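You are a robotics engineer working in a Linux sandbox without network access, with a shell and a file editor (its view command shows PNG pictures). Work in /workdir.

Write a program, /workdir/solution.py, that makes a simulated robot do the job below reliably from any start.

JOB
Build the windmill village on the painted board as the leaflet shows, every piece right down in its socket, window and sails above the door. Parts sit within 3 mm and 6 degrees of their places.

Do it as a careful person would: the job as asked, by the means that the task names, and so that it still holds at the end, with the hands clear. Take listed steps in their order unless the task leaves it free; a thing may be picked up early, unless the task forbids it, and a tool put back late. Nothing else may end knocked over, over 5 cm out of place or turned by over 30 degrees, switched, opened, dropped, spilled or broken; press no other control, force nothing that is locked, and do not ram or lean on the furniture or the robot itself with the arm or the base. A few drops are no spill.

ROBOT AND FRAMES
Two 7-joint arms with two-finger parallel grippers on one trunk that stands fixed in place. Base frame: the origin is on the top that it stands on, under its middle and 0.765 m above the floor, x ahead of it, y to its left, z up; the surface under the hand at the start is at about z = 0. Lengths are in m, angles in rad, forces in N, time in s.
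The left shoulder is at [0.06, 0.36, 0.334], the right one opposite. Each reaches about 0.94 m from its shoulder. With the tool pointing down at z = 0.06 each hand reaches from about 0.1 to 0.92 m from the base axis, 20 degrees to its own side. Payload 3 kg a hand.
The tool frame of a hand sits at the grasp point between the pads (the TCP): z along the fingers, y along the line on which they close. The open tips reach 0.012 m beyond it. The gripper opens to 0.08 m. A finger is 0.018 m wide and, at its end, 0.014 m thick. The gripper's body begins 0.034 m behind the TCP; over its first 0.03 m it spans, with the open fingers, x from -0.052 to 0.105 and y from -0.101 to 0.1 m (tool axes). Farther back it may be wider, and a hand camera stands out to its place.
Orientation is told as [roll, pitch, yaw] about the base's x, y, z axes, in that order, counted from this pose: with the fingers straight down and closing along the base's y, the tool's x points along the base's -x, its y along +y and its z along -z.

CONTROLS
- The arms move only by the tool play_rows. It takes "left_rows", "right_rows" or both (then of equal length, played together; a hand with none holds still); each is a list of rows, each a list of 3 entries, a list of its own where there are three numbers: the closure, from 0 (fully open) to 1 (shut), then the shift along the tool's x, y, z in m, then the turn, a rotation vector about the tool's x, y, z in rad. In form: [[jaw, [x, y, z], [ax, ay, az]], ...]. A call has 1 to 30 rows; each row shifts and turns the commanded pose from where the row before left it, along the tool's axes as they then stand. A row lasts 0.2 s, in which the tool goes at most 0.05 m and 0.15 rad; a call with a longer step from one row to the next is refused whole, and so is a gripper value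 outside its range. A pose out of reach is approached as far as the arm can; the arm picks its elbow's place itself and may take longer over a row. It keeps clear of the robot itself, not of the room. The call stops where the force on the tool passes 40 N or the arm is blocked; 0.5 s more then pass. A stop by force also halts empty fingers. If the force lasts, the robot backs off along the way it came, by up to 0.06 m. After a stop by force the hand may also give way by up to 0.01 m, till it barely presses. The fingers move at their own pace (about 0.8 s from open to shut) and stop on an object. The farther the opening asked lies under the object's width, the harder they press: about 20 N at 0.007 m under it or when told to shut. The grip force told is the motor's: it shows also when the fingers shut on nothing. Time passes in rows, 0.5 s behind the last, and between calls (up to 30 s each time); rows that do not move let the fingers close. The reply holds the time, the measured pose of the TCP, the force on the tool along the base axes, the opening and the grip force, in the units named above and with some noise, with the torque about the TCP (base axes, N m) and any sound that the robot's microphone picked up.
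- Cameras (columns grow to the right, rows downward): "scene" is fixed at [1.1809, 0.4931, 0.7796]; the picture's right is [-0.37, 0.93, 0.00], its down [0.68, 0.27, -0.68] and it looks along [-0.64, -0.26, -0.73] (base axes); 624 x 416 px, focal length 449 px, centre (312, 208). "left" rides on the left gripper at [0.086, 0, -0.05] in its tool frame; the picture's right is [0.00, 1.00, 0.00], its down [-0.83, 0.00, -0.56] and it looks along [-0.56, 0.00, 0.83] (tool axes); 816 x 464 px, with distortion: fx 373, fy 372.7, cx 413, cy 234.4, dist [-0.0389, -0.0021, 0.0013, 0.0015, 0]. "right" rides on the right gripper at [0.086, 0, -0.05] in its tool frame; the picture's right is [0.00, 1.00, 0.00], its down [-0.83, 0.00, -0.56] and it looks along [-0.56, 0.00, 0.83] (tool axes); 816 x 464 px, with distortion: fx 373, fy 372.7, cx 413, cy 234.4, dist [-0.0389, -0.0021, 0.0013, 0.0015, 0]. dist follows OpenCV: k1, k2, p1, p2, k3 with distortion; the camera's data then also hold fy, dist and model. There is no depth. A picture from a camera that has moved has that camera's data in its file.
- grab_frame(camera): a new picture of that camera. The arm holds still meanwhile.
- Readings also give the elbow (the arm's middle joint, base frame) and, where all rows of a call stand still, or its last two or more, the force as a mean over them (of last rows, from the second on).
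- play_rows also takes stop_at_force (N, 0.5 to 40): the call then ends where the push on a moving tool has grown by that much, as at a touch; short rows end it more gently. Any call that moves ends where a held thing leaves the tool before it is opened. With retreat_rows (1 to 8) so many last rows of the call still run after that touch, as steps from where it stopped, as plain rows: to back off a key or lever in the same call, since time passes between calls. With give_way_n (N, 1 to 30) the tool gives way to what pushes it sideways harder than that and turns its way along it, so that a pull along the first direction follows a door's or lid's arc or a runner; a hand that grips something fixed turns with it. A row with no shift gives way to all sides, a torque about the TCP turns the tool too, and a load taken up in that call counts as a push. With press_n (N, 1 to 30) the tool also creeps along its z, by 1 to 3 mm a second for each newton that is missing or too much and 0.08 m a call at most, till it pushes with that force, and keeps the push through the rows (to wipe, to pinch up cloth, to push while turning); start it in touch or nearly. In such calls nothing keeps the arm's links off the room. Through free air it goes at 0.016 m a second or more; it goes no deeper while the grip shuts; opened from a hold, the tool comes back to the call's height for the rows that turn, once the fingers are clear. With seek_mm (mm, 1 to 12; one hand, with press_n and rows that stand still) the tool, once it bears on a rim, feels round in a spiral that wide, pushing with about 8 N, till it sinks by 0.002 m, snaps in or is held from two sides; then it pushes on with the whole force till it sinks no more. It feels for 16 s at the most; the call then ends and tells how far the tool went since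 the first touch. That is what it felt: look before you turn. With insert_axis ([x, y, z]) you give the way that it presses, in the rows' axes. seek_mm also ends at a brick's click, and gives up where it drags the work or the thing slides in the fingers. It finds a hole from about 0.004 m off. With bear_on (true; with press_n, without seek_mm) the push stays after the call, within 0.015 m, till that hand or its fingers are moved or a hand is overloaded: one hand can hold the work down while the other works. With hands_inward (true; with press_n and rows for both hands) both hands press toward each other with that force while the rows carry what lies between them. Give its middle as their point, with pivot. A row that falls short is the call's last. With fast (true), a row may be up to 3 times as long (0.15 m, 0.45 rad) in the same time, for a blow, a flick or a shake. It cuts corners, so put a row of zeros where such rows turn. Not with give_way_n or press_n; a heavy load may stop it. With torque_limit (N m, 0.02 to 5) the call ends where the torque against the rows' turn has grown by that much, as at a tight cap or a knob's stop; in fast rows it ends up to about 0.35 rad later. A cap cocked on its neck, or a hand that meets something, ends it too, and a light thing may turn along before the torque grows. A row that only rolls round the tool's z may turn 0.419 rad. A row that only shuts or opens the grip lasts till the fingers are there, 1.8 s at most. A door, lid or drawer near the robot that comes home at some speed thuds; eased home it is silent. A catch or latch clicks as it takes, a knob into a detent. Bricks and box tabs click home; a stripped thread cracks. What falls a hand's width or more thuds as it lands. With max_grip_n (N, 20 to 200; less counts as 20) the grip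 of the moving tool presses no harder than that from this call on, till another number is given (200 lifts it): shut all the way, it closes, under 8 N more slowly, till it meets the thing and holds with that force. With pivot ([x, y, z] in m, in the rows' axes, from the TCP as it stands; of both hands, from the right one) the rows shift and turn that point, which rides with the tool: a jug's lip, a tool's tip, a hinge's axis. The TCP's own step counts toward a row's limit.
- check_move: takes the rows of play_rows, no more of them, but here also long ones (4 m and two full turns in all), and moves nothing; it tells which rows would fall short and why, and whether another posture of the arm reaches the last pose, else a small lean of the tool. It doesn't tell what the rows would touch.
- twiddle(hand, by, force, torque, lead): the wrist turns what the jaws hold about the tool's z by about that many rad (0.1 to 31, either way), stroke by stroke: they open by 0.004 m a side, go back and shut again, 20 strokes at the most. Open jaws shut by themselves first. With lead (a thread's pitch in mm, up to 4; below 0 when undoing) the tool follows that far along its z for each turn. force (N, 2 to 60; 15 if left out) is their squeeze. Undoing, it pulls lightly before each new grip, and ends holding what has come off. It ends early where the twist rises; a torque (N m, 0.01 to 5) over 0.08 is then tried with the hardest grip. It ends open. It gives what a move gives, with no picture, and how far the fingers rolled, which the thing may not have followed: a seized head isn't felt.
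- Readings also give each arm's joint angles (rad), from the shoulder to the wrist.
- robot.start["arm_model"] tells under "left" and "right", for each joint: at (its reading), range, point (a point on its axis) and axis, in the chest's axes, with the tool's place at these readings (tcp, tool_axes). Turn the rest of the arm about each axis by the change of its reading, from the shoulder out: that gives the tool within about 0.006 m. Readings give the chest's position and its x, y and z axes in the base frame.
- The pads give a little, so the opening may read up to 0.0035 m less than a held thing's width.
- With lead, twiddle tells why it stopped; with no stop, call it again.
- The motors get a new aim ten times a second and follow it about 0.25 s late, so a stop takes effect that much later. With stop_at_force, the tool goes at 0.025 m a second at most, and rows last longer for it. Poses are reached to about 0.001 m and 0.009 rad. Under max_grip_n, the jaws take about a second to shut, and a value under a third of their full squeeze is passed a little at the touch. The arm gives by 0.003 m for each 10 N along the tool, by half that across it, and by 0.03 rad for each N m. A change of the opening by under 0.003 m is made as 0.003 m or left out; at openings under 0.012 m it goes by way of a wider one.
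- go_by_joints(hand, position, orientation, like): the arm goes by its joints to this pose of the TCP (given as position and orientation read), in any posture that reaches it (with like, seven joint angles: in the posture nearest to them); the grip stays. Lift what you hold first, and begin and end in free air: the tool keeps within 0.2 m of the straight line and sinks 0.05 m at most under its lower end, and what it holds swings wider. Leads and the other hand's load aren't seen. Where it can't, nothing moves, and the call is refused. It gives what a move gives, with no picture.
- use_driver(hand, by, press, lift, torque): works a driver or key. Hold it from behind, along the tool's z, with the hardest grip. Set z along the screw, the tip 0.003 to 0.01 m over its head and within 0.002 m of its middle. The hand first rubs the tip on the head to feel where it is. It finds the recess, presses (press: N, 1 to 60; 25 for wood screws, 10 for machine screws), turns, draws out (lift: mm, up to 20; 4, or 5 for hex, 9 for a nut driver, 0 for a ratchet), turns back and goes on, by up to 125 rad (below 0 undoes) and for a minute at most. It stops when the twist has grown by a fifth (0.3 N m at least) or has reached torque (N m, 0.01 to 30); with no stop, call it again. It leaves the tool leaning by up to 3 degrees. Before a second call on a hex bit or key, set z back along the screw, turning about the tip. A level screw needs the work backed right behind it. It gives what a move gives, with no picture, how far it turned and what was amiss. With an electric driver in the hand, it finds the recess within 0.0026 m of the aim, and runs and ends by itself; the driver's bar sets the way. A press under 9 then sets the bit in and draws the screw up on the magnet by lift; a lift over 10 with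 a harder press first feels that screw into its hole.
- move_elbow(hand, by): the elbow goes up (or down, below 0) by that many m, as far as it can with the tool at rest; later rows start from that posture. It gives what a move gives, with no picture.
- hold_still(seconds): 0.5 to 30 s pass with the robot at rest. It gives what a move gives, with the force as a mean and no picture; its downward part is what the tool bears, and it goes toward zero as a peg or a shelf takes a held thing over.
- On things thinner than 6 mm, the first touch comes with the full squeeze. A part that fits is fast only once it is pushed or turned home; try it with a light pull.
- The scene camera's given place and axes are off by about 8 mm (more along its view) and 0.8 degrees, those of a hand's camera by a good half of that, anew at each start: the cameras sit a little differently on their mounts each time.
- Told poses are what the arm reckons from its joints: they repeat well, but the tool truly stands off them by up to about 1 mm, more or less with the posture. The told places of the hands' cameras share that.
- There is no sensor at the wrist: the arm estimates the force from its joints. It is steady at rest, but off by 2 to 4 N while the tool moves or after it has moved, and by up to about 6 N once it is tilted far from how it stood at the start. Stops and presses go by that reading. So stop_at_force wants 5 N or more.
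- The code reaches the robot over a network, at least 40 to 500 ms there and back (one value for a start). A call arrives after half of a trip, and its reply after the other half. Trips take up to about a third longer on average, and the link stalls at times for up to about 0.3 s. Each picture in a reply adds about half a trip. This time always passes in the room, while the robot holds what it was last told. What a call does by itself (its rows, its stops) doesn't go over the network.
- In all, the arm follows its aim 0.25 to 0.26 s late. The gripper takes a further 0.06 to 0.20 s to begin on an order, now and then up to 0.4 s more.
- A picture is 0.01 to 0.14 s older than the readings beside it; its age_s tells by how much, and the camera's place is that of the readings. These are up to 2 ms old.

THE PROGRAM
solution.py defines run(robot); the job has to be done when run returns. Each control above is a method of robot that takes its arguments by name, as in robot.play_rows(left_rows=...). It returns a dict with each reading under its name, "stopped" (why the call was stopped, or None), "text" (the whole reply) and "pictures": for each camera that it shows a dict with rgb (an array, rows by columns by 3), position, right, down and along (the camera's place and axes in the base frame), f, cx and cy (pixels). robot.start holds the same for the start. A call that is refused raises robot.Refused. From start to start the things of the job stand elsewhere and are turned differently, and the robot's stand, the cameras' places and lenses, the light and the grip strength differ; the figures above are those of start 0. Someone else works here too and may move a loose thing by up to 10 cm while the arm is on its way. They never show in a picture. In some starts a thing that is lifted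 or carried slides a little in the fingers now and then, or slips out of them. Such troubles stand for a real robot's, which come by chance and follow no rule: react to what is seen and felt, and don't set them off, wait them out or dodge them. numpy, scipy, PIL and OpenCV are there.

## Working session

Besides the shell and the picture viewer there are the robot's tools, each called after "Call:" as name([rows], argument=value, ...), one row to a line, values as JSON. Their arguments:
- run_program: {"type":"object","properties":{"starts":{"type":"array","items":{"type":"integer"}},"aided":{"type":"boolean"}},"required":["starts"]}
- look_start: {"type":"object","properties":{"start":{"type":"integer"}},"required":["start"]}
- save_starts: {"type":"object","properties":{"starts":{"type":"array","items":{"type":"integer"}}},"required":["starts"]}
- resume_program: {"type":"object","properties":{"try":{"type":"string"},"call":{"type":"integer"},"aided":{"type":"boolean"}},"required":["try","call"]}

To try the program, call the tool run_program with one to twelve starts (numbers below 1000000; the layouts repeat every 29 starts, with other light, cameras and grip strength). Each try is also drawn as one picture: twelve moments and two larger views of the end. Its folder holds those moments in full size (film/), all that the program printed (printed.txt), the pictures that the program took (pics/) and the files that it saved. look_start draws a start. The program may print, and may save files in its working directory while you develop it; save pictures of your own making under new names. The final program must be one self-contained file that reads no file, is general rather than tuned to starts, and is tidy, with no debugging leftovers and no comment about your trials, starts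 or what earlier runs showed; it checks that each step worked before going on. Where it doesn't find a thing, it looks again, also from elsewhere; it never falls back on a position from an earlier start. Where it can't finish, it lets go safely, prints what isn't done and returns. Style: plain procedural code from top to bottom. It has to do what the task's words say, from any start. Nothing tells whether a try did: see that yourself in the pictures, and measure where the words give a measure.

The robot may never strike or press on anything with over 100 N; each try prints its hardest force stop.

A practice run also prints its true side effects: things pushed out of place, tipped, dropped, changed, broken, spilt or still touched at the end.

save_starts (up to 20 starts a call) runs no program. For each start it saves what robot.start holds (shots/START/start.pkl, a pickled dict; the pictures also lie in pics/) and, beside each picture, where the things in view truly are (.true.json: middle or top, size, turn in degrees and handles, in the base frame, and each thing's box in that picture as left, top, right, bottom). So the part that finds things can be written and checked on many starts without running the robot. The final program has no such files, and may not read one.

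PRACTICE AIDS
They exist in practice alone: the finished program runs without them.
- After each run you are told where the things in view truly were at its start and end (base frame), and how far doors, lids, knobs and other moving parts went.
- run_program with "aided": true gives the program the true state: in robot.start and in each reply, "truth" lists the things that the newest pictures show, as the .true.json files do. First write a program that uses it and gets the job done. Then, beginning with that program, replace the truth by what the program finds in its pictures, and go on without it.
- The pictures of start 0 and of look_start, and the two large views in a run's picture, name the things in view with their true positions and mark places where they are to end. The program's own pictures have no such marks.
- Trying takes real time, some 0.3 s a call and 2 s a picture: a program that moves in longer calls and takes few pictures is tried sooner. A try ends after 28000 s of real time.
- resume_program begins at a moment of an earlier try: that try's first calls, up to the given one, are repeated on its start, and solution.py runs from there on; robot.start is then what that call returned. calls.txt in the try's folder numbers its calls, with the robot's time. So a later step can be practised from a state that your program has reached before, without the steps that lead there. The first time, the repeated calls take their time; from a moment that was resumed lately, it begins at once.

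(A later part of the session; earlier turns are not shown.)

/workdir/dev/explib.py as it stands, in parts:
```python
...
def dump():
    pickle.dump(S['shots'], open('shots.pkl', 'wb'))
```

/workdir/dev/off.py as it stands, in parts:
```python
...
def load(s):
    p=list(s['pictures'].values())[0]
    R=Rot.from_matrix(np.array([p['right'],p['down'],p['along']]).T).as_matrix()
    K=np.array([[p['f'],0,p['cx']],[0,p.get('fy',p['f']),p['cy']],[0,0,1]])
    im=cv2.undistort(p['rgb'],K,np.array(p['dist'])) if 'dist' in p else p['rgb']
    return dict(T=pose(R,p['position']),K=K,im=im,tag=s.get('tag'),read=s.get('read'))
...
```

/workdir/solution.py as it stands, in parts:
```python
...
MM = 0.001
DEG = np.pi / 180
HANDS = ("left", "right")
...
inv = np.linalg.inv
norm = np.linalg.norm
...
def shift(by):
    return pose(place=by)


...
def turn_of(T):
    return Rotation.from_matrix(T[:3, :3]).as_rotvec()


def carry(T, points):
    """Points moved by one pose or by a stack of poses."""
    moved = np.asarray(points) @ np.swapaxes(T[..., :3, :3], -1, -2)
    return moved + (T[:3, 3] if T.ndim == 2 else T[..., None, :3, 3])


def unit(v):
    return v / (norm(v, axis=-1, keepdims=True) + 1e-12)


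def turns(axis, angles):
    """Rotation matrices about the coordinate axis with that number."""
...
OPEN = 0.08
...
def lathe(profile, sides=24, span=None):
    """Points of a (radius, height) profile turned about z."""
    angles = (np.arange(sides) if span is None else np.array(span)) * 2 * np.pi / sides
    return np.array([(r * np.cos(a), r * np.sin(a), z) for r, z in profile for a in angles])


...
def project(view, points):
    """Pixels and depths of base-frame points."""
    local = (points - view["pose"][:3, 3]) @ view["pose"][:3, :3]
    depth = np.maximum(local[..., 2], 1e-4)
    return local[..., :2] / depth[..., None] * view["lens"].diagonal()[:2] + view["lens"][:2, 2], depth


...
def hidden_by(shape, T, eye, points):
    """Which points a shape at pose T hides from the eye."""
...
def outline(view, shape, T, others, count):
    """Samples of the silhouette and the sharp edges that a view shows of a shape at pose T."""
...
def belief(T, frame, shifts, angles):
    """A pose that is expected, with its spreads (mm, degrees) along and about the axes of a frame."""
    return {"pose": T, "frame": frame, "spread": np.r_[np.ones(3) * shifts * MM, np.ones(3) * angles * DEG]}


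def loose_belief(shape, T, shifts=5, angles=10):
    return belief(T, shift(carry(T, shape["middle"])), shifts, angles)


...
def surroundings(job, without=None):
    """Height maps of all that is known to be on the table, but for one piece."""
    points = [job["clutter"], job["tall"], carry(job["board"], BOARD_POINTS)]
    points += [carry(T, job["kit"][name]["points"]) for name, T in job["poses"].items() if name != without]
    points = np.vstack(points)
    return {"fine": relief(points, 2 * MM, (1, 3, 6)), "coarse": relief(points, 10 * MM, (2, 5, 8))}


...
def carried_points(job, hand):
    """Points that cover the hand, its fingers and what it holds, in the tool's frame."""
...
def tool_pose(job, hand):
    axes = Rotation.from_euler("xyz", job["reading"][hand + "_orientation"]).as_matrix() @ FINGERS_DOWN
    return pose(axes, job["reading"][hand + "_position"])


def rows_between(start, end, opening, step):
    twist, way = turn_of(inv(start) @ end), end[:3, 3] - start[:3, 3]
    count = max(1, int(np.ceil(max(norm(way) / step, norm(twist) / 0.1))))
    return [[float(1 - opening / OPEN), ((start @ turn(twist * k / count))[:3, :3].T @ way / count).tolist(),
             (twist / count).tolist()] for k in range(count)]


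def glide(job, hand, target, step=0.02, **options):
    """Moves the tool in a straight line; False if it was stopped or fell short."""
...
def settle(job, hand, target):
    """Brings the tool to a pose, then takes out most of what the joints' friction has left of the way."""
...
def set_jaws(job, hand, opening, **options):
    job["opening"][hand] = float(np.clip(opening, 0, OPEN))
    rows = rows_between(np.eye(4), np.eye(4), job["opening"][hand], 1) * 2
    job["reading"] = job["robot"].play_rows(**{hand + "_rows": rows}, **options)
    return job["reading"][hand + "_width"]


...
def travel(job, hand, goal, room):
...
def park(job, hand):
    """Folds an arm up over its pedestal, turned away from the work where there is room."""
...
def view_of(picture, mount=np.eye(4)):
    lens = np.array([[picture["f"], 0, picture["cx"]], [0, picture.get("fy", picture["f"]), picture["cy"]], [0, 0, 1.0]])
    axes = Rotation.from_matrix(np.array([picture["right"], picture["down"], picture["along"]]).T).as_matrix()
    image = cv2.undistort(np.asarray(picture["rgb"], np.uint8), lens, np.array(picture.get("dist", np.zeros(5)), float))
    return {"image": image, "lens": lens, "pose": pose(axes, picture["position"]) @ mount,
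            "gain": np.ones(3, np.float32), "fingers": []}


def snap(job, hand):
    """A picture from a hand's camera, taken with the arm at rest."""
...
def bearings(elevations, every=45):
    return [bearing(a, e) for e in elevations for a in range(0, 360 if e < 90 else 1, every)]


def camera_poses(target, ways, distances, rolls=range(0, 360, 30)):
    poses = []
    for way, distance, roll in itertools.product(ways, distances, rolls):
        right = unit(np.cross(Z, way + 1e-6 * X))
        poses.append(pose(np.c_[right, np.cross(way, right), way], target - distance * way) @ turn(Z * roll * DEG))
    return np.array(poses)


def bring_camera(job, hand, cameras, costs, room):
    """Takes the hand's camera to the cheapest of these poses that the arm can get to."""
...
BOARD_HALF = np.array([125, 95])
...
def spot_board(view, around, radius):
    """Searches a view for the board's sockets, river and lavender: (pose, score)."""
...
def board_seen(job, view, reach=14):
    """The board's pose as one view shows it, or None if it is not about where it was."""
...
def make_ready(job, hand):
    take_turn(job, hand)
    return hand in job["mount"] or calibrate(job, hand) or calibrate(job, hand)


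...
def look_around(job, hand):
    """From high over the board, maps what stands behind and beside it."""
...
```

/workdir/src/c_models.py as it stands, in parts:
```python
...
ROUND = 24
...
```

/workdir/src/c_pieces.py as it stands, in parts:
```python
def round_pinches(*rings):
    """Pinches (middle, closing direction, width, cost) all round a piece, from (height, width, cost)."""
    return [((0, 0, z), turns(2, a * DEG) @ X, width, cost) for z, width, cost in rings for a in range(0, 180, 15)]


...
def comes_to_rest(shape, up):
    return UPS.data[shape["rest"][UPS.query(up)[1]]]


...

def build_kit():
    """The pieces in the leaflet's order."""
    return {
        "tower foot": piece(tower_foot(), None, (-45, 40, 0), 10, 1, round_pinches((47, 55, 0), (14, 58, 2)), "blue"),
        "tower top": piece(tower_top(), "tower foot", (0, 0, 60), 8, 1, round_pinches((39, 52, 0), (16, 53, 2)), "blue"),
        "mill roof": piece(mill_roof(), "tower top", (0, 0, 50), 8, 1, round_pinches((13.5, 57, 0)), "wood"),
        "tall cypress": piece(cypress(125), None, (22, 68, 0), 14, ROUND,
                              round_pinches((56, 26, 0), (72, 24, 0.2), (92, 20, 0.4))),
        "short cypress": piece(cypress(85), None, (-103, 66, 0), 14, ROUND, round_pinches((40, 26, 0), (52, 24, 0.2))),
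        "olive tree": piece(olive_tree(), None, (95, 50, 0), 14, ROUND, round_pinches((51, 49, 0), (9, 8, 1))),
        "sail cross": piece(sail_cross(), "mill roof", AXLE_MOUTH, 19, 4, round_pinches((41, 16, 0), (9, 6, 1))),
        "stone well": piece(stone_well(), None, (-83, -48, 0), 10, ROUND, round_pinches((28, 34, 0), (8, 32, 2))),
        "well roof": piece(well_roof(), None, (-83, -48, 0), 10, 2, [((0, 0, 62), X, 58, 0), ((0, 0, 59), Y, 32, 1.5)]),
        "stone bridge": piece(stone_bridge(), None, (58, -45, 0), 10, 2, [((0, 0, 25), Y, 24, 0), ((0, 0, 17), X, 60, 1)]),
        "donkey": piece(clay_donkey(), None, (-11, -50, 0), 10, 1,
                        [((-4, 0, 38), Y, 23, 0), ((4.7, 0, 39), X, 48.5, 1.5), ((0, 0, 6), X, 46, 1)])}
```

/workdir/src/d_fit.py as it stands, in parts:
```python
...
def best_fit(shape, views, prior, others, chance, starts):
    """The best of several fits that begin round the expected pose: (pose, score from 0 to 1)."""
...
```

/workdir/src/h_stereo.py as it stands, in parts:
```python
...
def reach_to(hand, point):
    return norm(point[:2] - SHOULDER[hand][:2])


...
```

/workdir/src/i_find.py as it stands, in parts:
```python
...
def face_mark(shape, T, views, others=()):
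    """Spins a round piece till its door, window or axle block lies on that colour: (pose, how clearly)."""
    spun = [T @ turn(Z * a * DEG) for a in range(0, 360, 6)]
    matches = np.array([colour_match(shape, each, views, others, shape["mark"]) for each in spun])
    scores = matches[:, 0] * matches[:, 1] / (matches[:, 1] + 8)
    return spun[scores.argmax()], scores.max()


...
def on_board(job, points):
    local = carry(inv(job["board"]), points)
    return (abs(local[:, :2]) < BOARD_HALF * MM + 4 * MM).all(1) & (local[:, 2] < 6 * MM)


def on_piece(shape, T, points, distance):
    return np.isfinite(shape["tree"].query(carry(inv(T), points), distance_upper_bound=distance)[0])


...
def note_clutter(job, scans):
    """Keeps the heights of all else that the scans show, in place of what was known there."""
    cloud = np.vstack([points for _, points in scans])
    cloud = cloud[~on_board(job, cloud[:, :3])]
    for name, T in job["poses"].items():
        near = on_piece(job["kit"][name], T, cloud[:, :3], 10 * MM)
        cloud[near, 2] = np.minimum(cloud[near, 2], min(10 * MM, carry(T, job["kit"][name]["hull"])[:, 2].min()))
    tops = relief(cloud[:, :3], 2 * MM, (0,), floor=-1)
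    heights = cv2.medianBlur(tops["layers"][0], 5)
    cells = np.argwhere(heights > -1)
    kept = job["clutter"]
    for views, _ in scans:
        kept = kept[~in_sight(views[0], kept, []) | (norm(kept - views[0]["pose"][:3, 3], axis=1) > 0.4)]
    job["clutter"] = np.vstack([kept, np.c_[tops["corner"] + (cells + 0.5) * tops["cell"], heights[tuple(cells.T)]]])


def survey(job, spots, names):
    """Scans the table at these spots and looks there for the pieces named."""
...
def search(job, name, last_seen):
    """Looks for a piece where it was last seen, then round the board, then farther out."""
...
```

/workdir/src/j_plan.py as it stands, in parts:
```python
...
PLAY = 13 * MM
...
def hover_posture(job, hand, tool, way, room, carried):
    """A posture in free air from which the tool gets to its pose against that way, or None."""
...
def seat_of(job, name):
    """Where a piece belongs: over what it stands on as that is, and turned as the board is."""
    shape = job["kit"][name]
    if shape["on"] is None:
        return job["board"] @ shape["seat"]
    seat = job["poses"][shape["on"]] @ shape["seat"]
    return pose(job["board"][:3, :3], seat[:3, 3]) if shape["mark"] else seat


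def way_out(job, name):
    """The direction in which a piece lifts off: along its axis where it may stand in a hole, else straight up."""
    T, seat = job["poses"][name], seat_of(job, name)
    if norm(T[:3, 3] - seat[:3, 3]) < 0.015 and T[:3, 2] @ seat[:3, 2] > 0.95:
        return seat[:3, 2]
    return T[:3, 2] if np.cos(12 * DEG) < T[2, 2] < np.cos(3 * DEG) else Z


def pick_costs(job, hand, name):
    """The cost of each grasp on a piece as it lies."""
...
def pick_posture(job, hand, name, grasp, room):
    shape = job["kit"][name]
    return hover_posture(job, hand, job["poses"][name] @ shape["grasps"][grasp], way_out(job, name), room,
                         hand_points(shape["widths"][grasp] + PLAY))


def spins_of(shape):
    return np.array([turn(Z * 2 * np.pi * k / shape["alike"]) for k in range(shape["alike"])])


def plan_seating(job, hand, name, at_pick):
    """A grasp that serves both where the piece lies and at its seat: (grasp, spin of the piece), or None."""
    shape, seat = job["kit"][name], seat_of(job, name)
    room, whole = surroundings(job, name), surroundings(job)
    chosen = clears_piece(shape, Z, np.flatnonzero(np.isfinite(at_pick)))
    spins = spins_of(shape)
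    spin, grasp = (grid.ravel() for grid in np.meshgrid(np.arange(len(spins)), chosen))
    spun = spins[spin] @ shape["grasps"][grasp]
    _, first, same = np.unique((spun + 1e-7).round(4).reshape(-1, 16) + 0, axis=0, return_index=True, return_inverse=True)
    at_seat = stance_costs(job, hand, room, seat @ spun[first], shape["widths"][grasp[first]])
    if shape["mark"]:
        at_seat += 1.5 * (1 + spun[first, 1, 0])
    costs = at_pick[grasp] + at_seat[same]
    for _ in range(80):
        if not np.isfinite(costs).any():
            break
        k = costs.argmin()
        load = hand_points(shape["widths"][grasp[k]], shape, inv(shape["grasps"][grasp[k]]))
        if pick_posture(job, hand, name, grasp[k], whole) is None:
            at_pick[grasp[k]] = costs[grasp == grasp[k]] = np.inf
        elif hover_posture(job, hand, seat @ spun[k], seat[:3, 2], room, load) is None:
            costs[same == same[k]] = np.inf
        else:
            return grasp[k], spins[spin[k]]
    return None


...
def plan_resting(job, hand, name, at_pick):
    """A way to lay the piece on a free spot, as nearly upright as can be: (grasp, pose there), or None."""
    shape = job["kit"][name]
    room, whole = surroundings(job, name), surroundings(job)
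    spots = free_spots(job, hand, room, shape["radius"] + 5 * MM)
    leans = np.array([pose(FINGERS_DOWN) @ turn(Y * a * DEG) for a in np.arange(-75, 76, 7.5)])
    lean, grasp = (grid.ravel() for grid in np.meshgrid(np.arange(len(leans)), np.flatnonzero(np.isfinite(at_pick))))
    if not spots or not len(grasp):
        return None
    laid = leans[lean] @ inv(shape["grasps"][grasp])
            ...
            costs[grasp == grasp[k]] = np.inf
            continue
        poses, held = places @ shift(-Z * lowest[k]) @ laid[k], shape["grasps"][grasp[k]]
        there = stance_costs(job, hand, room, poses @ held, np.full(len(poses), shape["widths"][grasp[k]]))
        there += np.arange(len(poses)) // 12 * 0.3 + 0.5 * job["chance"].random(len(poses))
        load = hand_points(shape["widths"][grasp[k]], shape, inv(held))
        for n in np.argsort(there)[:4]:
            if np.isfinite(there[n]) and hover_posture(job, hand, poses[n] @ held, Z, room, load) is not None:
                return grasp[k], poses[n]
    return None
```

View /workdir/v/a.png

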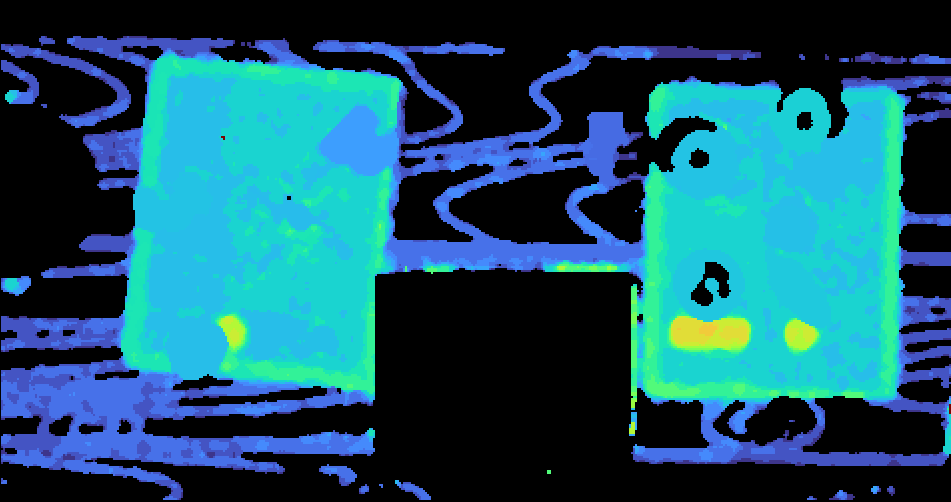

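```bash
cd /workdir && python3 - <<'E'
p='src/i_find.py';s=open(p).read()
s=s.replace('''        near = on_piece(job["kit"][name], T, cloud[:, :3], 10 * MM)
        cloud[near, 2] = np.minimum(cloud[near, 2], min(10 * MM, carry(T, job["kit"][name]["hull"])[:, 2].min()))
''','''        shape = job["kit"][name]
        in_holder = T[2, 2] > 0.95 and comes_to_rest(shape, Z)[2] < 0.95
        near = on_piece(shape, T, cloud[:, :3], 10 * MM) & (cloud[:, 2] > 30 * MM * in_holder)
        cloud[near, 2] = np.minimum(cloud[near, 2], min(10 * MM, carry(T, shape["hull"])[:, 2].min()))
''')
s=s.replace('''cv2.medianBlur(tops["layers"][0], 5)''','''cv2.morphologyEx(cv2.medianBlur(tops["layers"][0], 5), cv2.MORPH_OPEN, np.ones((3, 3), np.uint8))''')
s=s.replace("BOARD_HALF * MM + 4 * MM).all(1) & (local[:, 2] < 6 * MM)","BOARD_HALF * MM + 7 * MM).all(1) & (abs(local[:, 2] + 3 * MM) < 9 * MM)")
open(p,'w').write(s)
p='src/j_plan.py';s=open(p).read()
s=s.replace('''def plan_seating(job, hand, name, at_pick):
    """A grasp that serves both where the piece lies and at its seat: (grasp, spin of the piece), or None."""
    shape, seat = job["kit"][name], seat_of(job, name)''','''def plan_seating(job, hand, name, socket, at_pick):
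    """A grasp that serves both where the piece lies and in a socket, with the piece's spin there; or None."""
    shape, seat = job["kit"][name], seat_of(job, socket)''')
s=s.replace("            return grasp[k], spins[spin[k]]",'''            return {"grasp": grasp[k], "socket": socket, "spin": spins[spin[k]]}''')
s=s.replace("                return grasp[k], poses[n]",'''                return {"grasp": grasp[k], "socket": None, "pose": poses[n]}''')
s=s.replace('''as nearly upright as can be: (grasp, pose there), or None."""''','''as nearly upright as can be; or None."""''')
s+='''def plan_move(job, hand, name):
    """The next move for a piece: to its seat, else to where it can be gripped anew. A tree may wait in a free hole."""
    at_pick = pick_costs(job, hand, name)
    spare = [tree for tree in TREES if name in TREES and tree != name and tree not in job["seated"]]
    for socket in [name] + spare * int(job["poses"][name][2, 2] < 0.9):
        plan = plan_seating(job, hand, name, socket, at_pick) if name not in job["unmarked"] else None
        if plan:
            return plan
    return plan_resting(job, hand, name, at_pick)


'''
open(p,'w').write(s)
p='src/c_pieces.py';s=open(p).read()
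s=s.replace('''def build_kit():''','''TREES = ("tall cypress", "short cypress", "olive tree")


def build_kit():''')
s=s.replace("round_pinches((40, 26, 0), (52, 24, 0.2))","round_pinches((40, 26, 0), (50, 24, 0.1), (60, 21, 0.5))")
s=s.replace("((0, 0, 17), X, 60, 1)","((0, 0, 19.5), X, 60, 1), ((0, 0, 11), X, 60, 1)")
s=s.replace("((4.7, 0, 39), X, 48.5, 1.5), ((0, 0, 6), X, 46, 1)])","((0, 0, 6), X, 46, 1)]\n                        + [((4.7, 0, 39), turns(2, a * DEG) @ X, 48.5, 1.5 + abs(a) / 10) for a in (-20, -10, 0, 10, 20)])")
open(p,'w').write(s)
E
cat > src/k_work.py <<'E'
# ---------------------------------------------------------------- looking closely

def neighbours(job, name, point):
    """The other pieces that may hide something near a point."""
    return [(job["kit"][other], T) for other, T in job["poses"].items() if other != name and norm(T[:3, 3] - point) < 0.2]


def move_board(job, board):
    """Takes a new pose of the board, and with it of all that stands on it."""
    for name, T in job["poses"].items():
        if (abs(carry(inv(job["board"]), T[:3, 3])[:2]) < BOARD_HALF * MM).all():
            job["poses"][name] = board @ inv(job["board"]) @ T
    job["board"] = board


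def follow_board(job, view):
    seen = board_seen(job, view)
    if seen is not None:
        move_board(job, seen)
    return seen is not None


def tied_to_board(job, view):
    """The view with its pose taken from the board's paint, where that shows."""
    seen = board_seen(job, view)
    if seen is None:
        return view
    change = job["board"] @ inv(seen)
    return dict(view, pose=change @ view["pose"], fingers=[(shape, change @ T) for shape, T in view["fingers"]])


def find_board(job, hand):
    """Looks at the whole board from above, in case that it has been moved."""
    for distance in (0.28, 0.38):
        cameras = camera_poses(job["board"][:3, 3], bearings((60, 75, 90)), (distance,))
        if bring_camera(job, hand, cameras, 8 * (1 + cameras[:, 2, 2]), surroundings(job)):
            view = snap(job, hand)
            if follow_board(job, view):
                return True
            seen = board_seen(dict(job, board=spot_board(view, job["board"][:3, 3], 0.3)[0]), view, 30)
            if seen is not None:
                move_board(job, seen)
                return follow_board(job, view)
    return False


def view_from_new_side(job, hand, name, views):
    """One more close view of a piece, from a side that these views leave out; or None."""
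    shape, T = job["kit"][name], job["poses"][name]
    middle = carry(T, shape["middle"])
    near = 0.11 + 1.2 * shape["radius"]
    ways = np.array(bearings((35, 50, 65), 30))
    costs = 1.5 * abs(ways[:, 2] + 0.7)
    for view in views:
        costs += 4 * np.maximum(0, ways @ unit(middle - view["pose"][:3, 3]) - (0.0 if name in job["unmarked"] else 0.45))
    if shape["mark"] and not views:
        costs -= ways @ T[:3, 1]
    for other in neighbours(job, name, middle):
        costs += [4 * hidden_by(*other, middle - near * way, carry(T, shape["points"][:30])).mean() for way in ways]
    cameras = camera_poses(middle, ways, (near, near + 0.05, near + 0.12), range(0, 360, 45))
    costs = np.repeat(costs, len(cameras) // len(ways)) + 12 * norm(cameras[:, :3, 3] - middle, axis=1)
    if not bring_camera(job, hand, cameras, 3 * costs, surroundings(job)):
        return None
    view = snap(job, hand)
    return tied_to_board(job, view) if (abs(carry(inv(job["board"]), middle)[:2]) < BOARD_HALF * MM).all() else view


def look_closely(job, hand, name):
    """Measures a piece's pose from several sides; False if it is not there."""
    shape, views, score = job["kit"][name], [], 0
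    for _ in range(5):
        view = view_from_new_side(job, hand, name, views)
        if view is None:
            break
        views.append(view)
        if len(views) < 2:
            continue
        others = neighbours(job, name, job["poses"][name][:3, 3])
        T, score = best_fit(shape, views, loose_belief(shape, job["poses"][name], 2.5, 5), others, job["chance"], 6)
        if shape["mark"]:
            T, clarity = face_mark(shape, T, views, others)
            T, score = best_fit(shape, views, belief(T, T, 1.5, (2, 2, 5)), others, job["chance"], 4)
            (job["unmarked"].discard if clarity > 0.2 else job["unmarked"].add)(name)
        if score > SEEN:
            job["poses"][name] = T
        if (name not in job["unmarked"]) if score > SEEN else len(views) > 2:
            break
    return score > SEEN


def seat_error(job, name):
    """How far a piece is from its seat: (sideways, along the socket, angle)."""
    shape = job["kit"][name]
    off = inv(seat_of(job, name)) @ job["poses"][name]
    angle = min(norm(turn_of(off @ spin)) for spin in spins_of(shape))
    return norm(off[:2, 3]), off[2, 3], np.arccos(min(1, off[2, 2])) if shape["alike"] == ROUND else angle


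def sits_well(job, name):
    aside, proud, angle = seat_error(job, name)
    return aside < 2.5 * MM and abs(proud) < 2 * MM and angle < 4.5 * DEG


# ---------------------------------------------------------------- picking up and setting down

SEEN = 0.58
TOUCH = 7


def holding(job):
    held = job["held"]
    return job["reading"][held["hand"] + "_width"] > max(1.5 * MM, held["width"] - 12 * MM)


def see_held(job, view):
    """Measures how the piece sits in the fingers, as it may have slid."""
    held = job["held"]
    shape, T = job["kit"][held["name"]], view["tool"] @ held["pose"]
    others = neighbours(job, held["name"], T[:3, 3])
    still = best_fit(shape, [view], belief(T, view["tool"], 0.5, 1.5), others, job["chance"], 1)
    slid = best_fit(shape, [view], belief(T, view["tool"], (4, 0.7, 4), (3, 8, 4)), others, job["chance"], 12)
    T, score = slid if slid[1] > still[1] + 0.04 else still
    held["pose"] = inv(view["tool"]) @ T
    return score > SEEN - 0.1


def reaches(job, hand, target):
    rows = rows_between(job["aim"][hand], target, job["opening"][hand], 0.02)
    return "fall short" not in " ".join(job["robot"].check_move(**{hand + "_rows": rows}))


def back_off(job, hand, way):
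    glide(job, hand, shift(0.035 * way) @ job["aim"][hand], 0.008)


def pick(job, hand, name, grasp):
    """Takes a piece up, after a last look that it still lies there."""
    shape, way, room = job["kit"][name], way_out(job, name), surroundings(job)
    hold, width = shape["grasps"][grasp], shape["widths"][grasp]
    joints = pick_posture(job, hand, name, grasp, room)
    set_jaws(job, hand, width + PLAY)
    if joints is None or not travel(job, hand, joints, room) or not reaches(job, hand, job["poses"][name] @ hold):
        job["failed"].append(job["poses"][name] @ hold)
        return False
    others = neighbours(job, name, job["poses"][name][:3, 3])
    T, score = best_fit(shape, [snap(job, hand)], loose_belief(shape, job["poses"][name], 0.7, 1), others, job["chance"], 3)
    if score < SEEN - 0.05:
        return False
    glide(job, hand, shift(way * (way @ (job["aim"][hand] - T @ hold)[:3, 3])) @ T @ hold)
    if glide(job, hand, T @ hold, 0.005, stop_at_force=TOUCH + 2) and settle(job, hand, T @ hold):
        gripped = set_jaws(job, hand, 0)
        if abs(gripped - width) < 6 * MM and gripped > 1.5 * MM:
            job["held"] = {"hand": hand, "name": name, "pose": inv(tool_pose(job, hand)) @ T, "width": gripped}
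            job["held"]["pose"][1, 3] = inv(hold)[1, 3]
            del job["poses"][name]
            see_held(job, snap(job, hand))
            back_off(job, hand, way)
            return True
        set_jaws(job, hand, max(width, gripped) + PLAY)
    job["failed"].append(T @ hold)
    back_off(job, hand, way)
    return False


def let_go(job, way):
    held, job["held"] = job["held"], None
    job["poses"][held["name"]] = tool_pose(job, held["hand"]) @ held["pose"]
    set_jaws(job, held["hand"], held["width"] + PLAY)
    back_off(job, held["hand"], way)


def carry_over(job, goal, way):
    """Brings the held piece to free air over a goal."""
    hand, room = job["held"]["hand"], surroundings(job)
    joints = hover_posture(job, hand, goal @ inv(job["held"]["pose"]), way, room, carried_points(job, hand))
    return joints is not None and travel(job, hand, joints, room) and holding(job)


def lay_down(job, goal):
    """Lowers the held piece onto the table till it touches."""
    held = job["held"]
    hand = held["hand"]
    if not carry_over(job, goal, Z):
        return False
    tool = goal @ inv(held["pose"])
    see_held(job, snap(job, hand))
    tool = shift(-Z * carry(tool @ held["pose"], job["kit"][held["name"]]["hull"])[:, 2].min()) @ tool
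    if glide(job, hand, shift(Z * 4 * MM) @ tool, 0.005, stop_at_force=TOUCH + 2):
        glide(job, hand, shift(-Z * MM) @ tool, 0.001, stop_at_force=TOUCH)
    let_go(job, Z)
    return True


def line_up(job, plan, gap, aside):
    """Steers the held piece by sight to a gap over its socket."""
    held = job["held"]
    hand, depth = held["hand"], job["kit"][held["name"]]["depth"]
    for _ in range(4):
        target = seat_of(job, plan["socket"]) @ shift(aside + Z * (depth + gap)) @ plan["spin"] @ inv(held["pose"])
        change = inv(tool_pose(job, hand) @ held["pose"]) @ target @ held["pose"]
        if norm(change[:3, 3]) < 0.5 * MM and norm(turn_of(change)) < 0.8 * DEG:
            break
        if norm(change[:3, 3]) > 5 * MM and not glide(job, hand, target, 0.005, stop_at_force=TOUCH + 2):
            return False
        settle(job, hand, target)
        view = snap(job, hand)
        follow_board(job, view)
        if not holding(job) or not see_held(job, view):
            return False
    return True


def insert(job, plan):
    """Sets the held piece into its socket, trying a little to each side if it lands on the rim."""
    held = job["held"]
    hand = held["hand"]
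    for _ in range(3):
        seat = seat_of(job, plan["socket"]) @ plan["spin"]
        expected = seat @ inv(held["pose"])
        if not carry_over(job, seat, seat[:3, 2]):
            return False
        view = snap(job, hand)
        if not see_held(job, view) or not (follow_board(job, view) or find_board(job, hand)):
            return False
        change = inv(expected) @ seat_of(job, plan["socket"]) @ plan["spin"] @ inv(held["pose"])
        if norm(change[:3, 3]) < 6 * MM and norm((view["tool"] - tool_pose(job, hand))[:3, 3]) < 2 * MM:
            break
    else:
        return False
    for aside in np.vstack([np.zeros((2, 3)), lathe([(1.5 * MM, 0)], 4), lathe([(2.8 * MM, 0)], 6)]):
        if not line_up(job, plan, 4 * MM, aside):
            break
        seat = seat_of(job, plan["socket"])
        way = seat[:3, 2]
        left = (tool_pose(job, hand) @ held["pose"] - seat)[:3, 3] @ way
        glide(job, hand, shift(-way * (left + OVERSHOOT)) @ job["aim"][hand], 0.0012, stop_at_force=TOUCH)
        see_held(job, snap(job, hand))
        if (tool_pose(job, hand) @ held["pose"] - seat)[:3, 3] @ way < job["kit"][held["name"]]["depth"] - 3.5 * MM:
            let_go(job, way)
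            return True
        glide(job, hand, shift(way * 6 * MM) @ job["aim"][hand], 0.003)
    back_off(job, hand, seat[:3, 2])
    return False


OVERSHOOT = 6 * MM


def move_piece(job, hand, name, plan):
    """Carries out a plan. A piece that can't be set down as planned is laid back; one that slips out is sought."""
    came_from = job["poses"][name]
    if not pick(job, hand, name, plan["grasp"]):
        return
    if insert(job, plan) if plan["socket"] else lay_down(job, plan["pose"]):
        return
    if not (holding(job) and lay_down(job, came_from)):
        let_go(job, Z)


def set_piece(job, name):
    """Looks, moves and looks again till a piece is seen to sit in its place."""
    for _ in range(10):
        if name not in job["poses"] and not search(job, name, None):
            return False
        place = job["poses"][name][:3, 3]
        hands = sorted(HANDS, key=lambda hand: reach_to(hand, job["board"][:3, 3]) + 5 * max(0.75, reach_to(hand, place)))
        for hand in hands:
            if not make_ready(job, hand):
                continue
            if not look_closely(job, hand, name) and hand == hands[0]:
                job["refuted"][name].append(job["poses"][name])
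                search(job, name, place)
                break
            if sits_well(job, name):
                return True
            plan = plan_move(job, hand, name)
            if plan:
                move_piece(job, hand, name, plan)
                break
        else:
            survey(job, place * (1, 1, 0) + lathe([(0.06, 0)], 2), [])
    return False


# ---------------------------------------------------------------- the job

def begin(robot):
    job = {"robot": robot, "reading": robot.start, "chance": np.random.default_rng(0), "kit": build_kit(),
           "working": None, "held": None, "opening": dict.fromkeys(HANDS, OPEN), "mount": {}, "gain": {},
           "poses": {}, "seated": [], "failed": [], "unmarked": set(), "clutter": np.zeros((0, 3)), "tall": np.zeros((0, 3))}
    job["refuted"] = {name: [] for name in job["kit"]}
    job["aim"] = {hand: tool_pose(job, hand) for hand in HANDS}
    job["camera"] = {hand: inv(job["aim"][hand]) @ view_of(robot.start["pictures"][hand])["pose"] for hand in HANDS}
    job["board"] = spot_board(view_of(robot.start["pictures"]["scene"]), (0.55, 0), 0.55)[0]
    for hand in HANDS:
        glide(job, hand, shift(Z * (0.38 - job["aim"][hand][2, 3])) @ job["aim"][hand])
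    look_around(job, "left")
    return job


def run(robot):
    job = begin(robot)
    for name in job["kit"]:
        if name not in job["seated"] and set_piece(job, name):
            job["seated"].append(name)
    for hand in HANDS:
        park(job, hand)
E
cat > dev/hooks.py <<'E'


# ======== DEV HOOKS (not in final)
import time as _time, pickle as _pickle, os as _os, traceback as _tb
np.set_printoptions(precision=1,suppress=True,linewidth=200)
_t0=_time.time(); _S={'n':0,'ov':0,'job':None}
class _Done(BaseException): pass
def _log(*a):
    with open('log.txt','a') as f: print('%4d c%d'%(_time.time()-_t0,_S['n']),*a,file=f)
def _six(T): return ' '.join('%.1f'%v for v in np.r_[T[:3,3]*1000,turn_of(T)/DEG])
def _tilt(T): return round(np.arccos(np.clip(T[2,2],-1,1))/DEG)
class _Robot:
    def __init__(s,r): s._r=r; s.start=r.start; s.Refused=r.Refused
    def __getattr__(s,n):
        f=getattr(s._r,n)
        def g(**k):
            try: out=f(**k)
            except s.Refused as e: _log('   REFUSED',n,str(e)[:150]); raise
            if n!='check_move': _S['n']+=1
            elif 'fall short' in ' '.join(out): _log('   SHORT',out['text'][:300])
            if out.get('stopped'):
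                h=k.get('hand') or ('left' if 'left_rows' in k else 'right')
                _log('   stop',n,str(out['stopped'])[:70],out.get(h+'_contact_force'),out.get(h+'_position'))
            for key in out:
                if 'sound' in key or 'heard' in key: _log('   SOUND',n,out[key])
            return out
        return g
def _overlay(view,shape,T,text,size=300):
    c,d=project(view,carry(T,shape['middle'])); r=shape['radius']*1.15*view['lens'][0,0]/d;k=size/(2*r)
    A=np.array([[k,0,size/2-k*c[0]],[0,k,size/2-k*c[1]]])
    if view['pose'][2,1]>0: A=np.array([[-1,0,size],[0,-1,size]])@np.vstack([A,[0,0,1]])
    im=cv2.warpAffine(np.ascontiguousarray(view['image'][:,:,::-1]),A,(size,size),flags=cv2.INTER_CUBIC)
    rims,b=outline(view,shape,T,[],250)
    for p in project(view,carry(T,rims[:,0]))[0]@A[:,:2].T+A[:,2]: cv2.circle(im,(int(p[0]*16),int(p[1]*16)),12,(0,255,0),-1,cv2.LINE_AA,4)
    for cc,t in (((0,0,0),3),((255,255,255),1)): cv2.putText(im,text,(3,14),0,.45,cc,t)
    return im
def _wrap(name,after,before=None):
    f=globals()[name]
    def g(*a,**k):
        b=before(*a,**k) if before else None
        r=f(*a,**k)
        try: after(r,b,*a,**k)
        except Exception: _log('hook error',name,_tb.format_exc()[-300:])
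        return r
    globals()[name]=g
def _keep(kind,name,shape,T,views,score):
    _os.makedirs('ov',exist_ok=True)
    for i,v in enumerate(views): cv2.imwrite('ov/%04d_%d_%s_%s.jpg'%(_S['n'],i,kind,name.replace(' ','')),_overlay(v,shape,T,'c%d %s %.2f'%(_S['n'],kind,score)))
    small=[dict(v,image=cv2.imencode('.jpg',v['image'],[1,97])[1],fingers=[t for _,t in v['fingers']]) for v in views]
    _pickle.dump((name,T,small,dict(_S['job']['poses']),_S['job']['board']),open('ov/%04d_%s_%s.pkl'%(_S['n'],kind,name.replace(' ','')),'wb'))
def _a(r,b,shape,views,prior,*a): _S['prev']=_S.get('fit'); _S['fit']=(r[0],r[1],views,prior)
_wrap('best_fit',_a)
def _a(r,b,job,hand,name):
    T,s,views,_=_S['fit']; _keep('look',name,job['kit'][name],T,views,s); e=seat_error(job,name)
    _log(' look',hand[0],name,r,'%.2f'%s,len(views),'mid',carry(T,job['kit'][name]['middle'])*1000,'tilt',_tilt(T),'UNMARKED'*(name in job['unmarked']),'err %.1f %.1f %.1f'%(e[0]/MM,e[1]/MM,e[2]/DEG) if e[0]<.02 else '')
_wrap('look_closely',_a)
def _a(r,b,job,view):
    h=job['held']; _keep('held',h['name'],job['kit'][h['name']],view['tool']@h['pose'],[view],_S['prev'][1])
    _log('   held',r,'%.2f %.2f'%(_S['prev'][1],_S['fit'][1]),'d',_six(h['pose']@inv(b)),'w %.1f'%(job['reading'][h['hand']+'_width']*1000),'F',np.array(job['reading'][h['hand']+'_contact_force']))
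_wrap('see_held',_a,lambda job,view:job['held']['pose'].copy())
def _a(r,b,job,view):
    d=inv(b)@job['board']
    if not r or norm(d[:3,3])>.0015: _log('   board',r,_six(d))
_wrap('follow_board',_a,lambda job,view:job['board'])
def _a(r,b,job,hand,name):
    if not r:
        _pickle.dump({k:v for k,v in job.items() if k not in('robot','kit')},open('noplan%d.pkl'%_S['n'],'wb')); return _log('  NO PLAN',hand,name)
    sh=job['kit'][name];G=sh['grasps'][r['grasp']];T=seat_of(job,r['socket'])@r['spin'] if r['socket'] else r['pose']
    _log('  plan',hand[0],r['socket'] or 'rest %s t%d'%(T[:2,3]*1000,_tilt(T)),'w',round(sh['widths'][r['grasp']]*1000),'at',G[:3,3]*1000,'tilts',180-_tilt(job['poses'][name]@G),180-_tilt(T@G))
_wrap('plan_move',_a)
_wrap('pick',lambda r,b,job,hand,*a: r or _log('  PICK FAILED fit %.2f'%_S['fit'][1]))
_wrap('insert',lambda r,b,*a: r or _log('  INSERT FAILED'))
_wrap('lay_down',lambda r,b,*a: r or _log('  LAY FAILED'))
_wrap('travel',lambda r,b,*a: r or _log('  TRAVEL FAILED'))
_wrap('find_board',lambda r,b,*a: _log('  FIND BOARD',r))
def _b(job,way):
    h=job['held']; d=inv(seat_of(job,h['name']))@tool_pose(job,h['hand'])@h['pose']
    if norm(d[:3,3])<.03: _log('   release at',_six(d))
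_wrap('let_go',lambda *a:0,_b)
_wrap('calibrate',lambda r,b,job,hand: _log('calibrate',hand,r,r and _six(job['mount'][hand]),'board',_six(job['board'])))
def _a(r,b,job,scans,names):
    _log('recognise',len(scans),'scans; missing',[n for n in names if n not in job['poses']])
    if len(names)>3 or any(n not in job['poses'] for n in names): _pickle.dump(({k:v for k,v in job.items() if k not in('robot','kit')},[(v,c.astype(np.float32)) for v,c in scans]),open('scan%d.pkl'%_S['n'],'wb'))
_wrap('recognise',_a)
def _b(job,name):
    _pickle.dump({k:v for k,v in job.items() if k not in('robot','kit')},open('job%d.pkl'%_S['n'],'wb')); _log('==',name); _S['t']=_time.time()
    if name==_OPT.get('until'): raise _Done()
_wrap('set_piece',lambda r,b,job,name: r or _log('GAVE UP',name),_b)
def _b(*a):
    if _time.time()-_S.get('t',_t0)>_OPT.get('limit',900): _log('TIME LIMIT'); raise _Done()
_wrap('snap',lambda *a:0,_b)
_begin=begin
def begin(robot):
    if 'job' in _OPT:
        job=_pickle.load(open(_OPT['job'],'rb')); job.update(robot=robot,kit=build_kit()); _S['n']=int(_OPT['job'].split('job')[-1][:-4])
    else: job=_begin(robot)
    _S['job']=job
    return job
_run=run
def run(robot):
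    try: _run(_Robot(robot))
    except _Done: pass
    except Exception: _log(_tb.format_exc()); raise
    _log('end')
E
cat > build.sh <<'E'
#!/bin/bash
# ./build.sh            -> final;   ./build.sh "dict(until='x',job='path',limit=900)" -> with dev hooks
cd /workdir; cat src/*.py > solution.py
if [ -n "$1" ]; then echo "_OPT=$1" >> solution.py; cat dev/hooks.py >> solution.py; fi
python3 -c "import solution" && rm -rf __pycache__
E
chmod +x build.sh; ./build.sh "dict(until='sail cross',limit=420)"
```

```text
(no output)
```

Call:
run_program(starts=[0])

```text
start 0: the program ran to its end; ended at 795 s after 685 calls; force stops 0; side effects: mill cypress tall is still touched; picture: runs/009_start0/film.png
truly, at the start (base frame, m): painted village board middle [0.549, 0.183, 0.01], turned 180.0 degrees; mill tower foot middle [0.751, 0.413, 0.038], turned -145.0 degrees; mill tower top middle [0.858, 0.391, 0.033], turned 109.0 degrees; well roof middle [0.849, 0.201, 0.028], turned -55.0 degrees; mill roof middle [0.757, 0.299, 0.034], turned -5.0 degrees; sail cross middle [0.262, 0.318, 0.03], turned -16.0 degrees; tall cypress middle [0.35, 0.208, 0.071], turned 179.0 degrees; stone well middle [0.632, 0.34, 0.016], turned 175.0 degrees; stone bridge middle [0.205, 0.47, 0.02], turned 46.0 degrees; little olive tree middle [0.365, 0.124, 0.034], turned 153.0 degrees; clay donkey middle [0.34, 0.437, 0.037], turned 164.0 degrees; short cypress middle [0.861, 0.3, 0.02], turned -61.0 degrees; windmill leaflet middle [0.522, -0.073, 0.133], turned 168.0 degrees; flower bunch middle [0.926, -0.019, 0.254], turned 90.0 degrees; village piece tray middle [0.282, 0.319, 0.014], turned 179.0 degrees; village piece tray middle [0.818, 0.316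, 0.012], turned 180.0 degrees
truly, at the end (base frame, m): painted village board middle [0.549, 0.183, 0.01], turned -180.0 degrees; mill tower foot middle [0.595, 0.148, 0.04], turned 180.0 degrees; mill tower top middle [0.595, 0.144, 0.087], turned 179.0 degrees; well roof middle [0.849, 0.202, 0.028], turned -55.0 degrees; mill roof middle [0.595, 0.147, 0.13], turned -179.0 degrees; sail cross middle [0.262, 0.318, 0.03], turned -16.0 degrees; tall cypress middle [0.527, 0.116, 0.084], turned -64.0 degrees; stone well middle [0.632, 0.34, 0.016], turned 175.0 degrees; stone bridge middle [0.205, 0.47, 0.02], turned 46.0 degrees; little olive tree middle [0.365, 0.124, 0.034], turned 153.0 degrees; clay donkey middle [0.34, 0.437, 0.037], turned 164.0 degrees; short cypress middle [0.861, 0.3, 0.02], turned -61.0 degrees; windmill leaflet middle [0.522, -0.073, 0.133], turned 168.0 degrees; village piece tray middle [0.282, 0.319, 0.014], turned 179.0 degrees; village piece tray middle [0.818, 0.316, 0.012], turned 180.0 degrees; flower jug middle [0.946, -0.001, 0.101], turned 40.0 degrees
```

```bash
cd /workdir && head -c 7000 runs/009_start0/log.txt
```

```text
  37 c32 == tower foot
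  71 c60 calibrate left True -0.9 5.7 -2.6 -0.3 0.5 -0.3 board 549.0 183.9 18.7 -0.0 -0.0 -180.0
 191 c150 recognise 6 scans; missing ['olive tree']
 214 c156  look l tower foot True 0.80 2 mid [750.7 413.6  37.7] tilt 0  
 215 c156   plan l tower foot w 55 at [ 0.  0. 47.] tilts 0 0
 227 c169    held True 0.70 0.70 d -0.1 0.2 -0.3 0.1 0.5 0.3 w 55.1 F [ 0.1 -1.3 -1.3]
 234 c174    held True 0.71 0.71 d -0.0 -0.0 -0.1 0.1 -0.1 0.2 w 55.1 F [ 1.5 -1.  -2.9]
 240 c180    held True 0.69 0.70 d -0.2 -0.3 0.4 -0.1 -0.0 -0.2 w 55.1 F [ 0.4 -2.1 -1.1]
 246 c186    held True 0.70 0.70 d -0.0 0.1 -0.0 0.0 0.0 -0.1 w 55.1 F [ 1.4 -1.7 -0.6]
 249 c187    stop play_rows stopped in row 14 (left hand): the force on the tool changed by as muc [1.8, -1.3, 2.1] [0.5944, 0.1445, 0.0574]
 251 c189    held True 0.66 0.65 d 0.3 0.2 -0.0 -0.1 0.2 0.1 w 55.1 F [ 1.8 -1.4  2. ]
 251 c189    release at -0.6 -0.6 1.1 -0.2 -0.1 0.2
 260 c199  look l tower foot True 0.78 2 mid [594.1 149.3  39.7] tilt 0  err 0.2 1.0 2.0
 260 c199 == tower top
 274 c211  look l tower top True 0.67 3 mid [857.8 392.6  33.2] tilt 3  
 275 c211   plan l tower top w 52 at [ 0.  0. 39.] tilts 8 8
 286 c224    held True 0.62 0.64 d 0.4 -0.2 -0.1 2.3 -0.7 -0.5 w 52.9 F [-1.3 -1.8 -1.3]
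 293 c228    held True 0.59 0.63 d 0.3 0.4 0.1 -0.5 -0.8 -0.0 w 52.9 F [ 1.1 -1.5 -1.9]
 298 c234    held True 0.61 0.62 d 0.5 -0.4 -0.0 0.6 -0.9 -0.4 w 52.9 F [ 0.5 -1.2 -2.8]
 302 c238    held True 0.62 0.62 d 0.2 0.2 -0.3 -0.0 0.1 0.1 w 52.9 F [ 0.8 -0.4 -2.8]
 304 c241    held True 0.63 0.63 d 0.2 0.2 -0.2 0.0 -0.0 -0.0 w 52.9 F [ 0.8 -0.4 -2.7]
 308 c242    stop play_rows stopped in row 13 (left hand): the force on the tool changed by as muc [0.1, -1.1, -0.4] [0.5949, 0.1432, 0.1026]
 310 c244    held True 0.65 0.63 d 0.4 -0.1 0.3 -0.4 -0.2 0.4 w 52.9 F [ 0.  -1.1 -0.5]
 310 c244    release at -0.9 -0.3 2.2 0.2 0.3 -0.4
 318 c254  look l tower top True 0.67 2 mid [595.3 144.9  88. ] tilt 3  err 1.8 1.3 3.0
 318 c254 == mill roof
 326 c261  look l mill roof True 0.82 2 mid [756.9 300.1  34.4] tilt 1  
 326 c261   plan l mill roof w 57 at [ 0.  0. 22.] tilts 1 0
 339 c275    held True 0.79 0.78 d -0.3 -0.1 0.0 -0.2 -0.2 -0.0 w 56.6 F [ 1.2 -1.4 -1.4]
 350 c281    held True 0.73 0.73 d 0.3 -0.2 0.3 0.3 -0.2 0.7 w 56.6 F [ 0.4 -1.9 -2.7]
 354 c285    held True 0.74 0.74 d -0.0 0.4 -0.2 -0.2 0.3 0.4 w 56.6 F [ 0.2 -1.8 -2.1]
 359 c291    held True 0.73 0.73 d 0.1 -0.1 0.3 0.2 -0.0 -0.1 w 56.6 F [ 0.9 -1.8 -1.5]
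 362 c294    held True 0.73 0.69 d -0.1 -0.1 0.0 0.1 -0.1 -0.1 w 56.6 F [ 0.9 -1.7 -1.4]
 366 c295    stop play_rows stopped in row 16 (left hand): the force on the tool changed by as muc [0.9, -2.0, -1.9] [0.5952, 0.1445, 0.1275]
 369 c297    held True 0.75 0.75 d 0.1 -0.0 0.1 -0.1 -1.6 0.1 w 56.6 F [ 0.9 -1.8 -2. ]
 369 c297    release at -0.2 1.1 -0.2 1.4 0.0 0.1
 377 c305  look l mill roof True 0.83 2 mid [595.  148.1 130. ] tilt 1  err 1.0 -0.5 1.3
 377 c305 == tall cypress
 384 c312  look l tall cypress True 0.75 2 mid [349.5 208.2  70. ] tilt 0  
 386 c312   plan l tall cypress w 20 at [ 0.  0. 92.] tilts 15 15
 399 c326    held True 0.69 0.74 d 3.8 -0.5 -1.1 -0.0 -2.2 -0.6 w 21.1 F [ 1.7  0.  -0.4]
 409 c332    held True 0.66 0.69 d 0.1 0.3 0.0 -0.2 -0.3 -0.1 w 21.1 F [-2.1 -3.2 -1. ]
 413 c336    held True 0.65 0.68 d 0.1 0.1 0.0 -0.0 0.1 -0.4 w 21.1 F [-0.4 -1.1 -1.2]
 415 c337    stop play_rows stopped in row 7 (left hand): the force on the tool changed by as much [-0.6, -2.2, -1.4] [0.5306, 0.1153, 0.1106]
 417 c339    held True 0.65 0.68 d 0.1 -0.1 -0.0 -0.4 0.2 -0.3 w 21.1 F [-0.6 -2.2 -1.3]
 422 c345    held True 0.66 0.68 d 0.1 0.1 0.0 0.0 -0.1 -0.1 w 21.1 F [ 0.1 -1.5 -0.7]
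 427 c351    held True 0.65 0.68 d 0.0 -0.2 0.0 -0.1 -0.4 -0.3 w 21.1 F [ 0.4 -1.5 -1.2]
 431 c352    stop play_rows stopped in row 14 (left hand): the force on the tool changed by as muc [0.1, -1.8, 0.4] [0.531, 0.1147, 0.102]
 433 c354    held True 0.64 0.67 d 0.2 -0.1 0.1 -0.1 1.2 -0.1 w 21.1 F [ 0.  -1.7  0.1]
 433 c354    release at 1.2 -0.3 5.6 -0.9 -0.5 75.8
 446 c364  look l tall cypress True 0.72 2 mid [535.3 114.5  72.1] tilt 9  err 1.6 5.7 9.3
 447 c364   plan l tall cypress w 20 at [ 0.1 -0.4 95. ] tilts 3 7
 460 c377    held True 0.72 0.76 d 0.1 -0.1 -1.2 -0.5 1.3 0.5 w 21.1 F [-0.5  0.  -0.7]
 465 c381    held True 0.72 0.75 d 0.1 -0.3 -0.0 0.2 -0.1 -0.5 w 21.1 F [ 0.7 -1.9  0.2]
 469 c385    held True 0.72 0.74 d 0.2 0.1 0.1 0.1 0.2 -0.3 w 21.1 F [ 1.2 -2.2 -0.1]
 473 c389    held True 0.72 0.75 d 0.1 -0.0 -0.1 0.0 -0.3 -0.3 w 21.1 F [ 0.4 -1.9 -1.1]
 475 c392    held True 0.72 0.74 d 0.1 0.0 -0.1 0.1 -0.4 -0.5 w 21.1 F [ 0.4 -1.9 -1.1]
 478 c395    held True 0.73 0.74 d 0.1 -0.0 -0.0 -0.0 0.0 -0.4 w 21.1 F [ 0.  -1.8 -0.8]
 481 c396    stop play_rows stopped in row 6 (left hand): the force on the tool changed by as much [1.4, -3.1, -0.4] [0.5263, 0.1158, 0.1137]
 483 c398    held True 0.72 0.74 d 0.1 -0.0 -0.0 0.1 -0.6 -0.4 w 21.1 F [ 1.3 -2.9 -0.6]
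 487 c402    held True 0.73 0.76 d 0.1 0.1 -0.0 0.0 -0.2 -0.2 w 21.1 F [-0.5 -1.8 -1.1]
 493 c408    held True 0.74 0.74 d 0.1 0.2 -0.1 0.0 -0.1 -0.2 w 21.1 F [-0.9 -1.7 -1.6]
 498 c414    held True 0.73 0.74 d 0.1 -0.0 -0.0 0.1 0.0 -0.3 w 20.7 F [-1.3 -2.1 -1.4]
 502 c418    held True 0.73 0.75 d 0.1 -0.0 0.1 0.0 0.2 -0.3 w 20.7 F [-1.6 -2.3 -1.4]
 504 c419    stop play_rows stopped in row 6 (left hand): the force on the tool changed by as much [-0.8, -2.7, -1.4] [0.5257, 0.1158, 0.1134]
 507 c421    held True 0.74 0.74 d -0.0 -0.3 -0.2 0.0 -1.0 -0.1 w 21.1 F [-0.9 -2.6 -1.6]
 511 c425    held True 0.73 0.74 d 0.2 0.0 0.2 0.0 0.4 -0.2 w 20.7 F [ 0.6 -2.7 -1.9]
 516 c431    held True 0.74 0.74 d 0.0 0.2 -0.1 0.0 -0.2 0.0 w 20.7 F [ 0.4 -2.7 -1.2]
 521 c437    held True 0.74 0.75 d 0.1 -0.0 0.0 -0.0 -0.1 -0.0 w 20.7 F [ 0.6 -2.4 -0.3]
 524 c441    held True 0.75 0.75 d 0.1 0.1 -0.0 0.0 -0.2 -0.0 w 20.7 F [ 0.  -3.  -0.3]
 527 c442    stop play_rows stopped in row 6 (left hand): the force on the tool changed by as much [-0.2, -2.3, 0.6] [0.5235, 0.1163, 0.1138]
 529 c444    held True 0.74 0.75 d 0.1 -0.4 0.1 0.1 -0.1 -0.2 w 20.7 F [-0.2 -2.1  0.2]
 535 c449    held True 0.74 0.75 d 0.1 0.4 -0.1 -0.1 -0.6 -0.1 w 20.7 F [ 1.3 -2.  -0.4]
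 538 c453    held True 0.75 0.76 d 0.1 0.1 0.1 0.0 0.3 -0.1 w 20.7 F [ 0.9 -2.2 -0.6]
 541 c456    held True 0.74 0.75 d 0.1 -0.1 0.1 0.0 0.1 -0.1 w 20.7 F [ 0.8 -2.2 -0.6]
 544 c459    held True 0.75 0.76 d 0.0 0.2 0.0 0.0 0.3 0.0 w 20.7 F [ 1.  -2.1 -0.9]
 546 c460    stop play_rows stopped in row 5 (left hand): the force on the tool changed by as much [0.1, -2.5, 0.6] [0.5245, 0.1153, 0.1139]
 549 c462    held True 0.73 0.74 d -0.1 -0.3 -0.1 0.1 -0.7 0.0 w 20.7 F [ 0.1 -2.5  0.2]
 556 c469    held True 0.74 0.75 d -0.0 -0.1 -0.0 -0.1 -0.4 -0.2 w 20.7 F [ 0.4 -2.2 -1.6]
 560 c474    held True 0.73 0.74 d 0.1 0.3 0.0 0.0 0.1 0.2 w 20.7 F [-0.2 -1.5 -0.6]
 565 c475    stop play_rows stopped in row 13 (left hand): the force on the too
```

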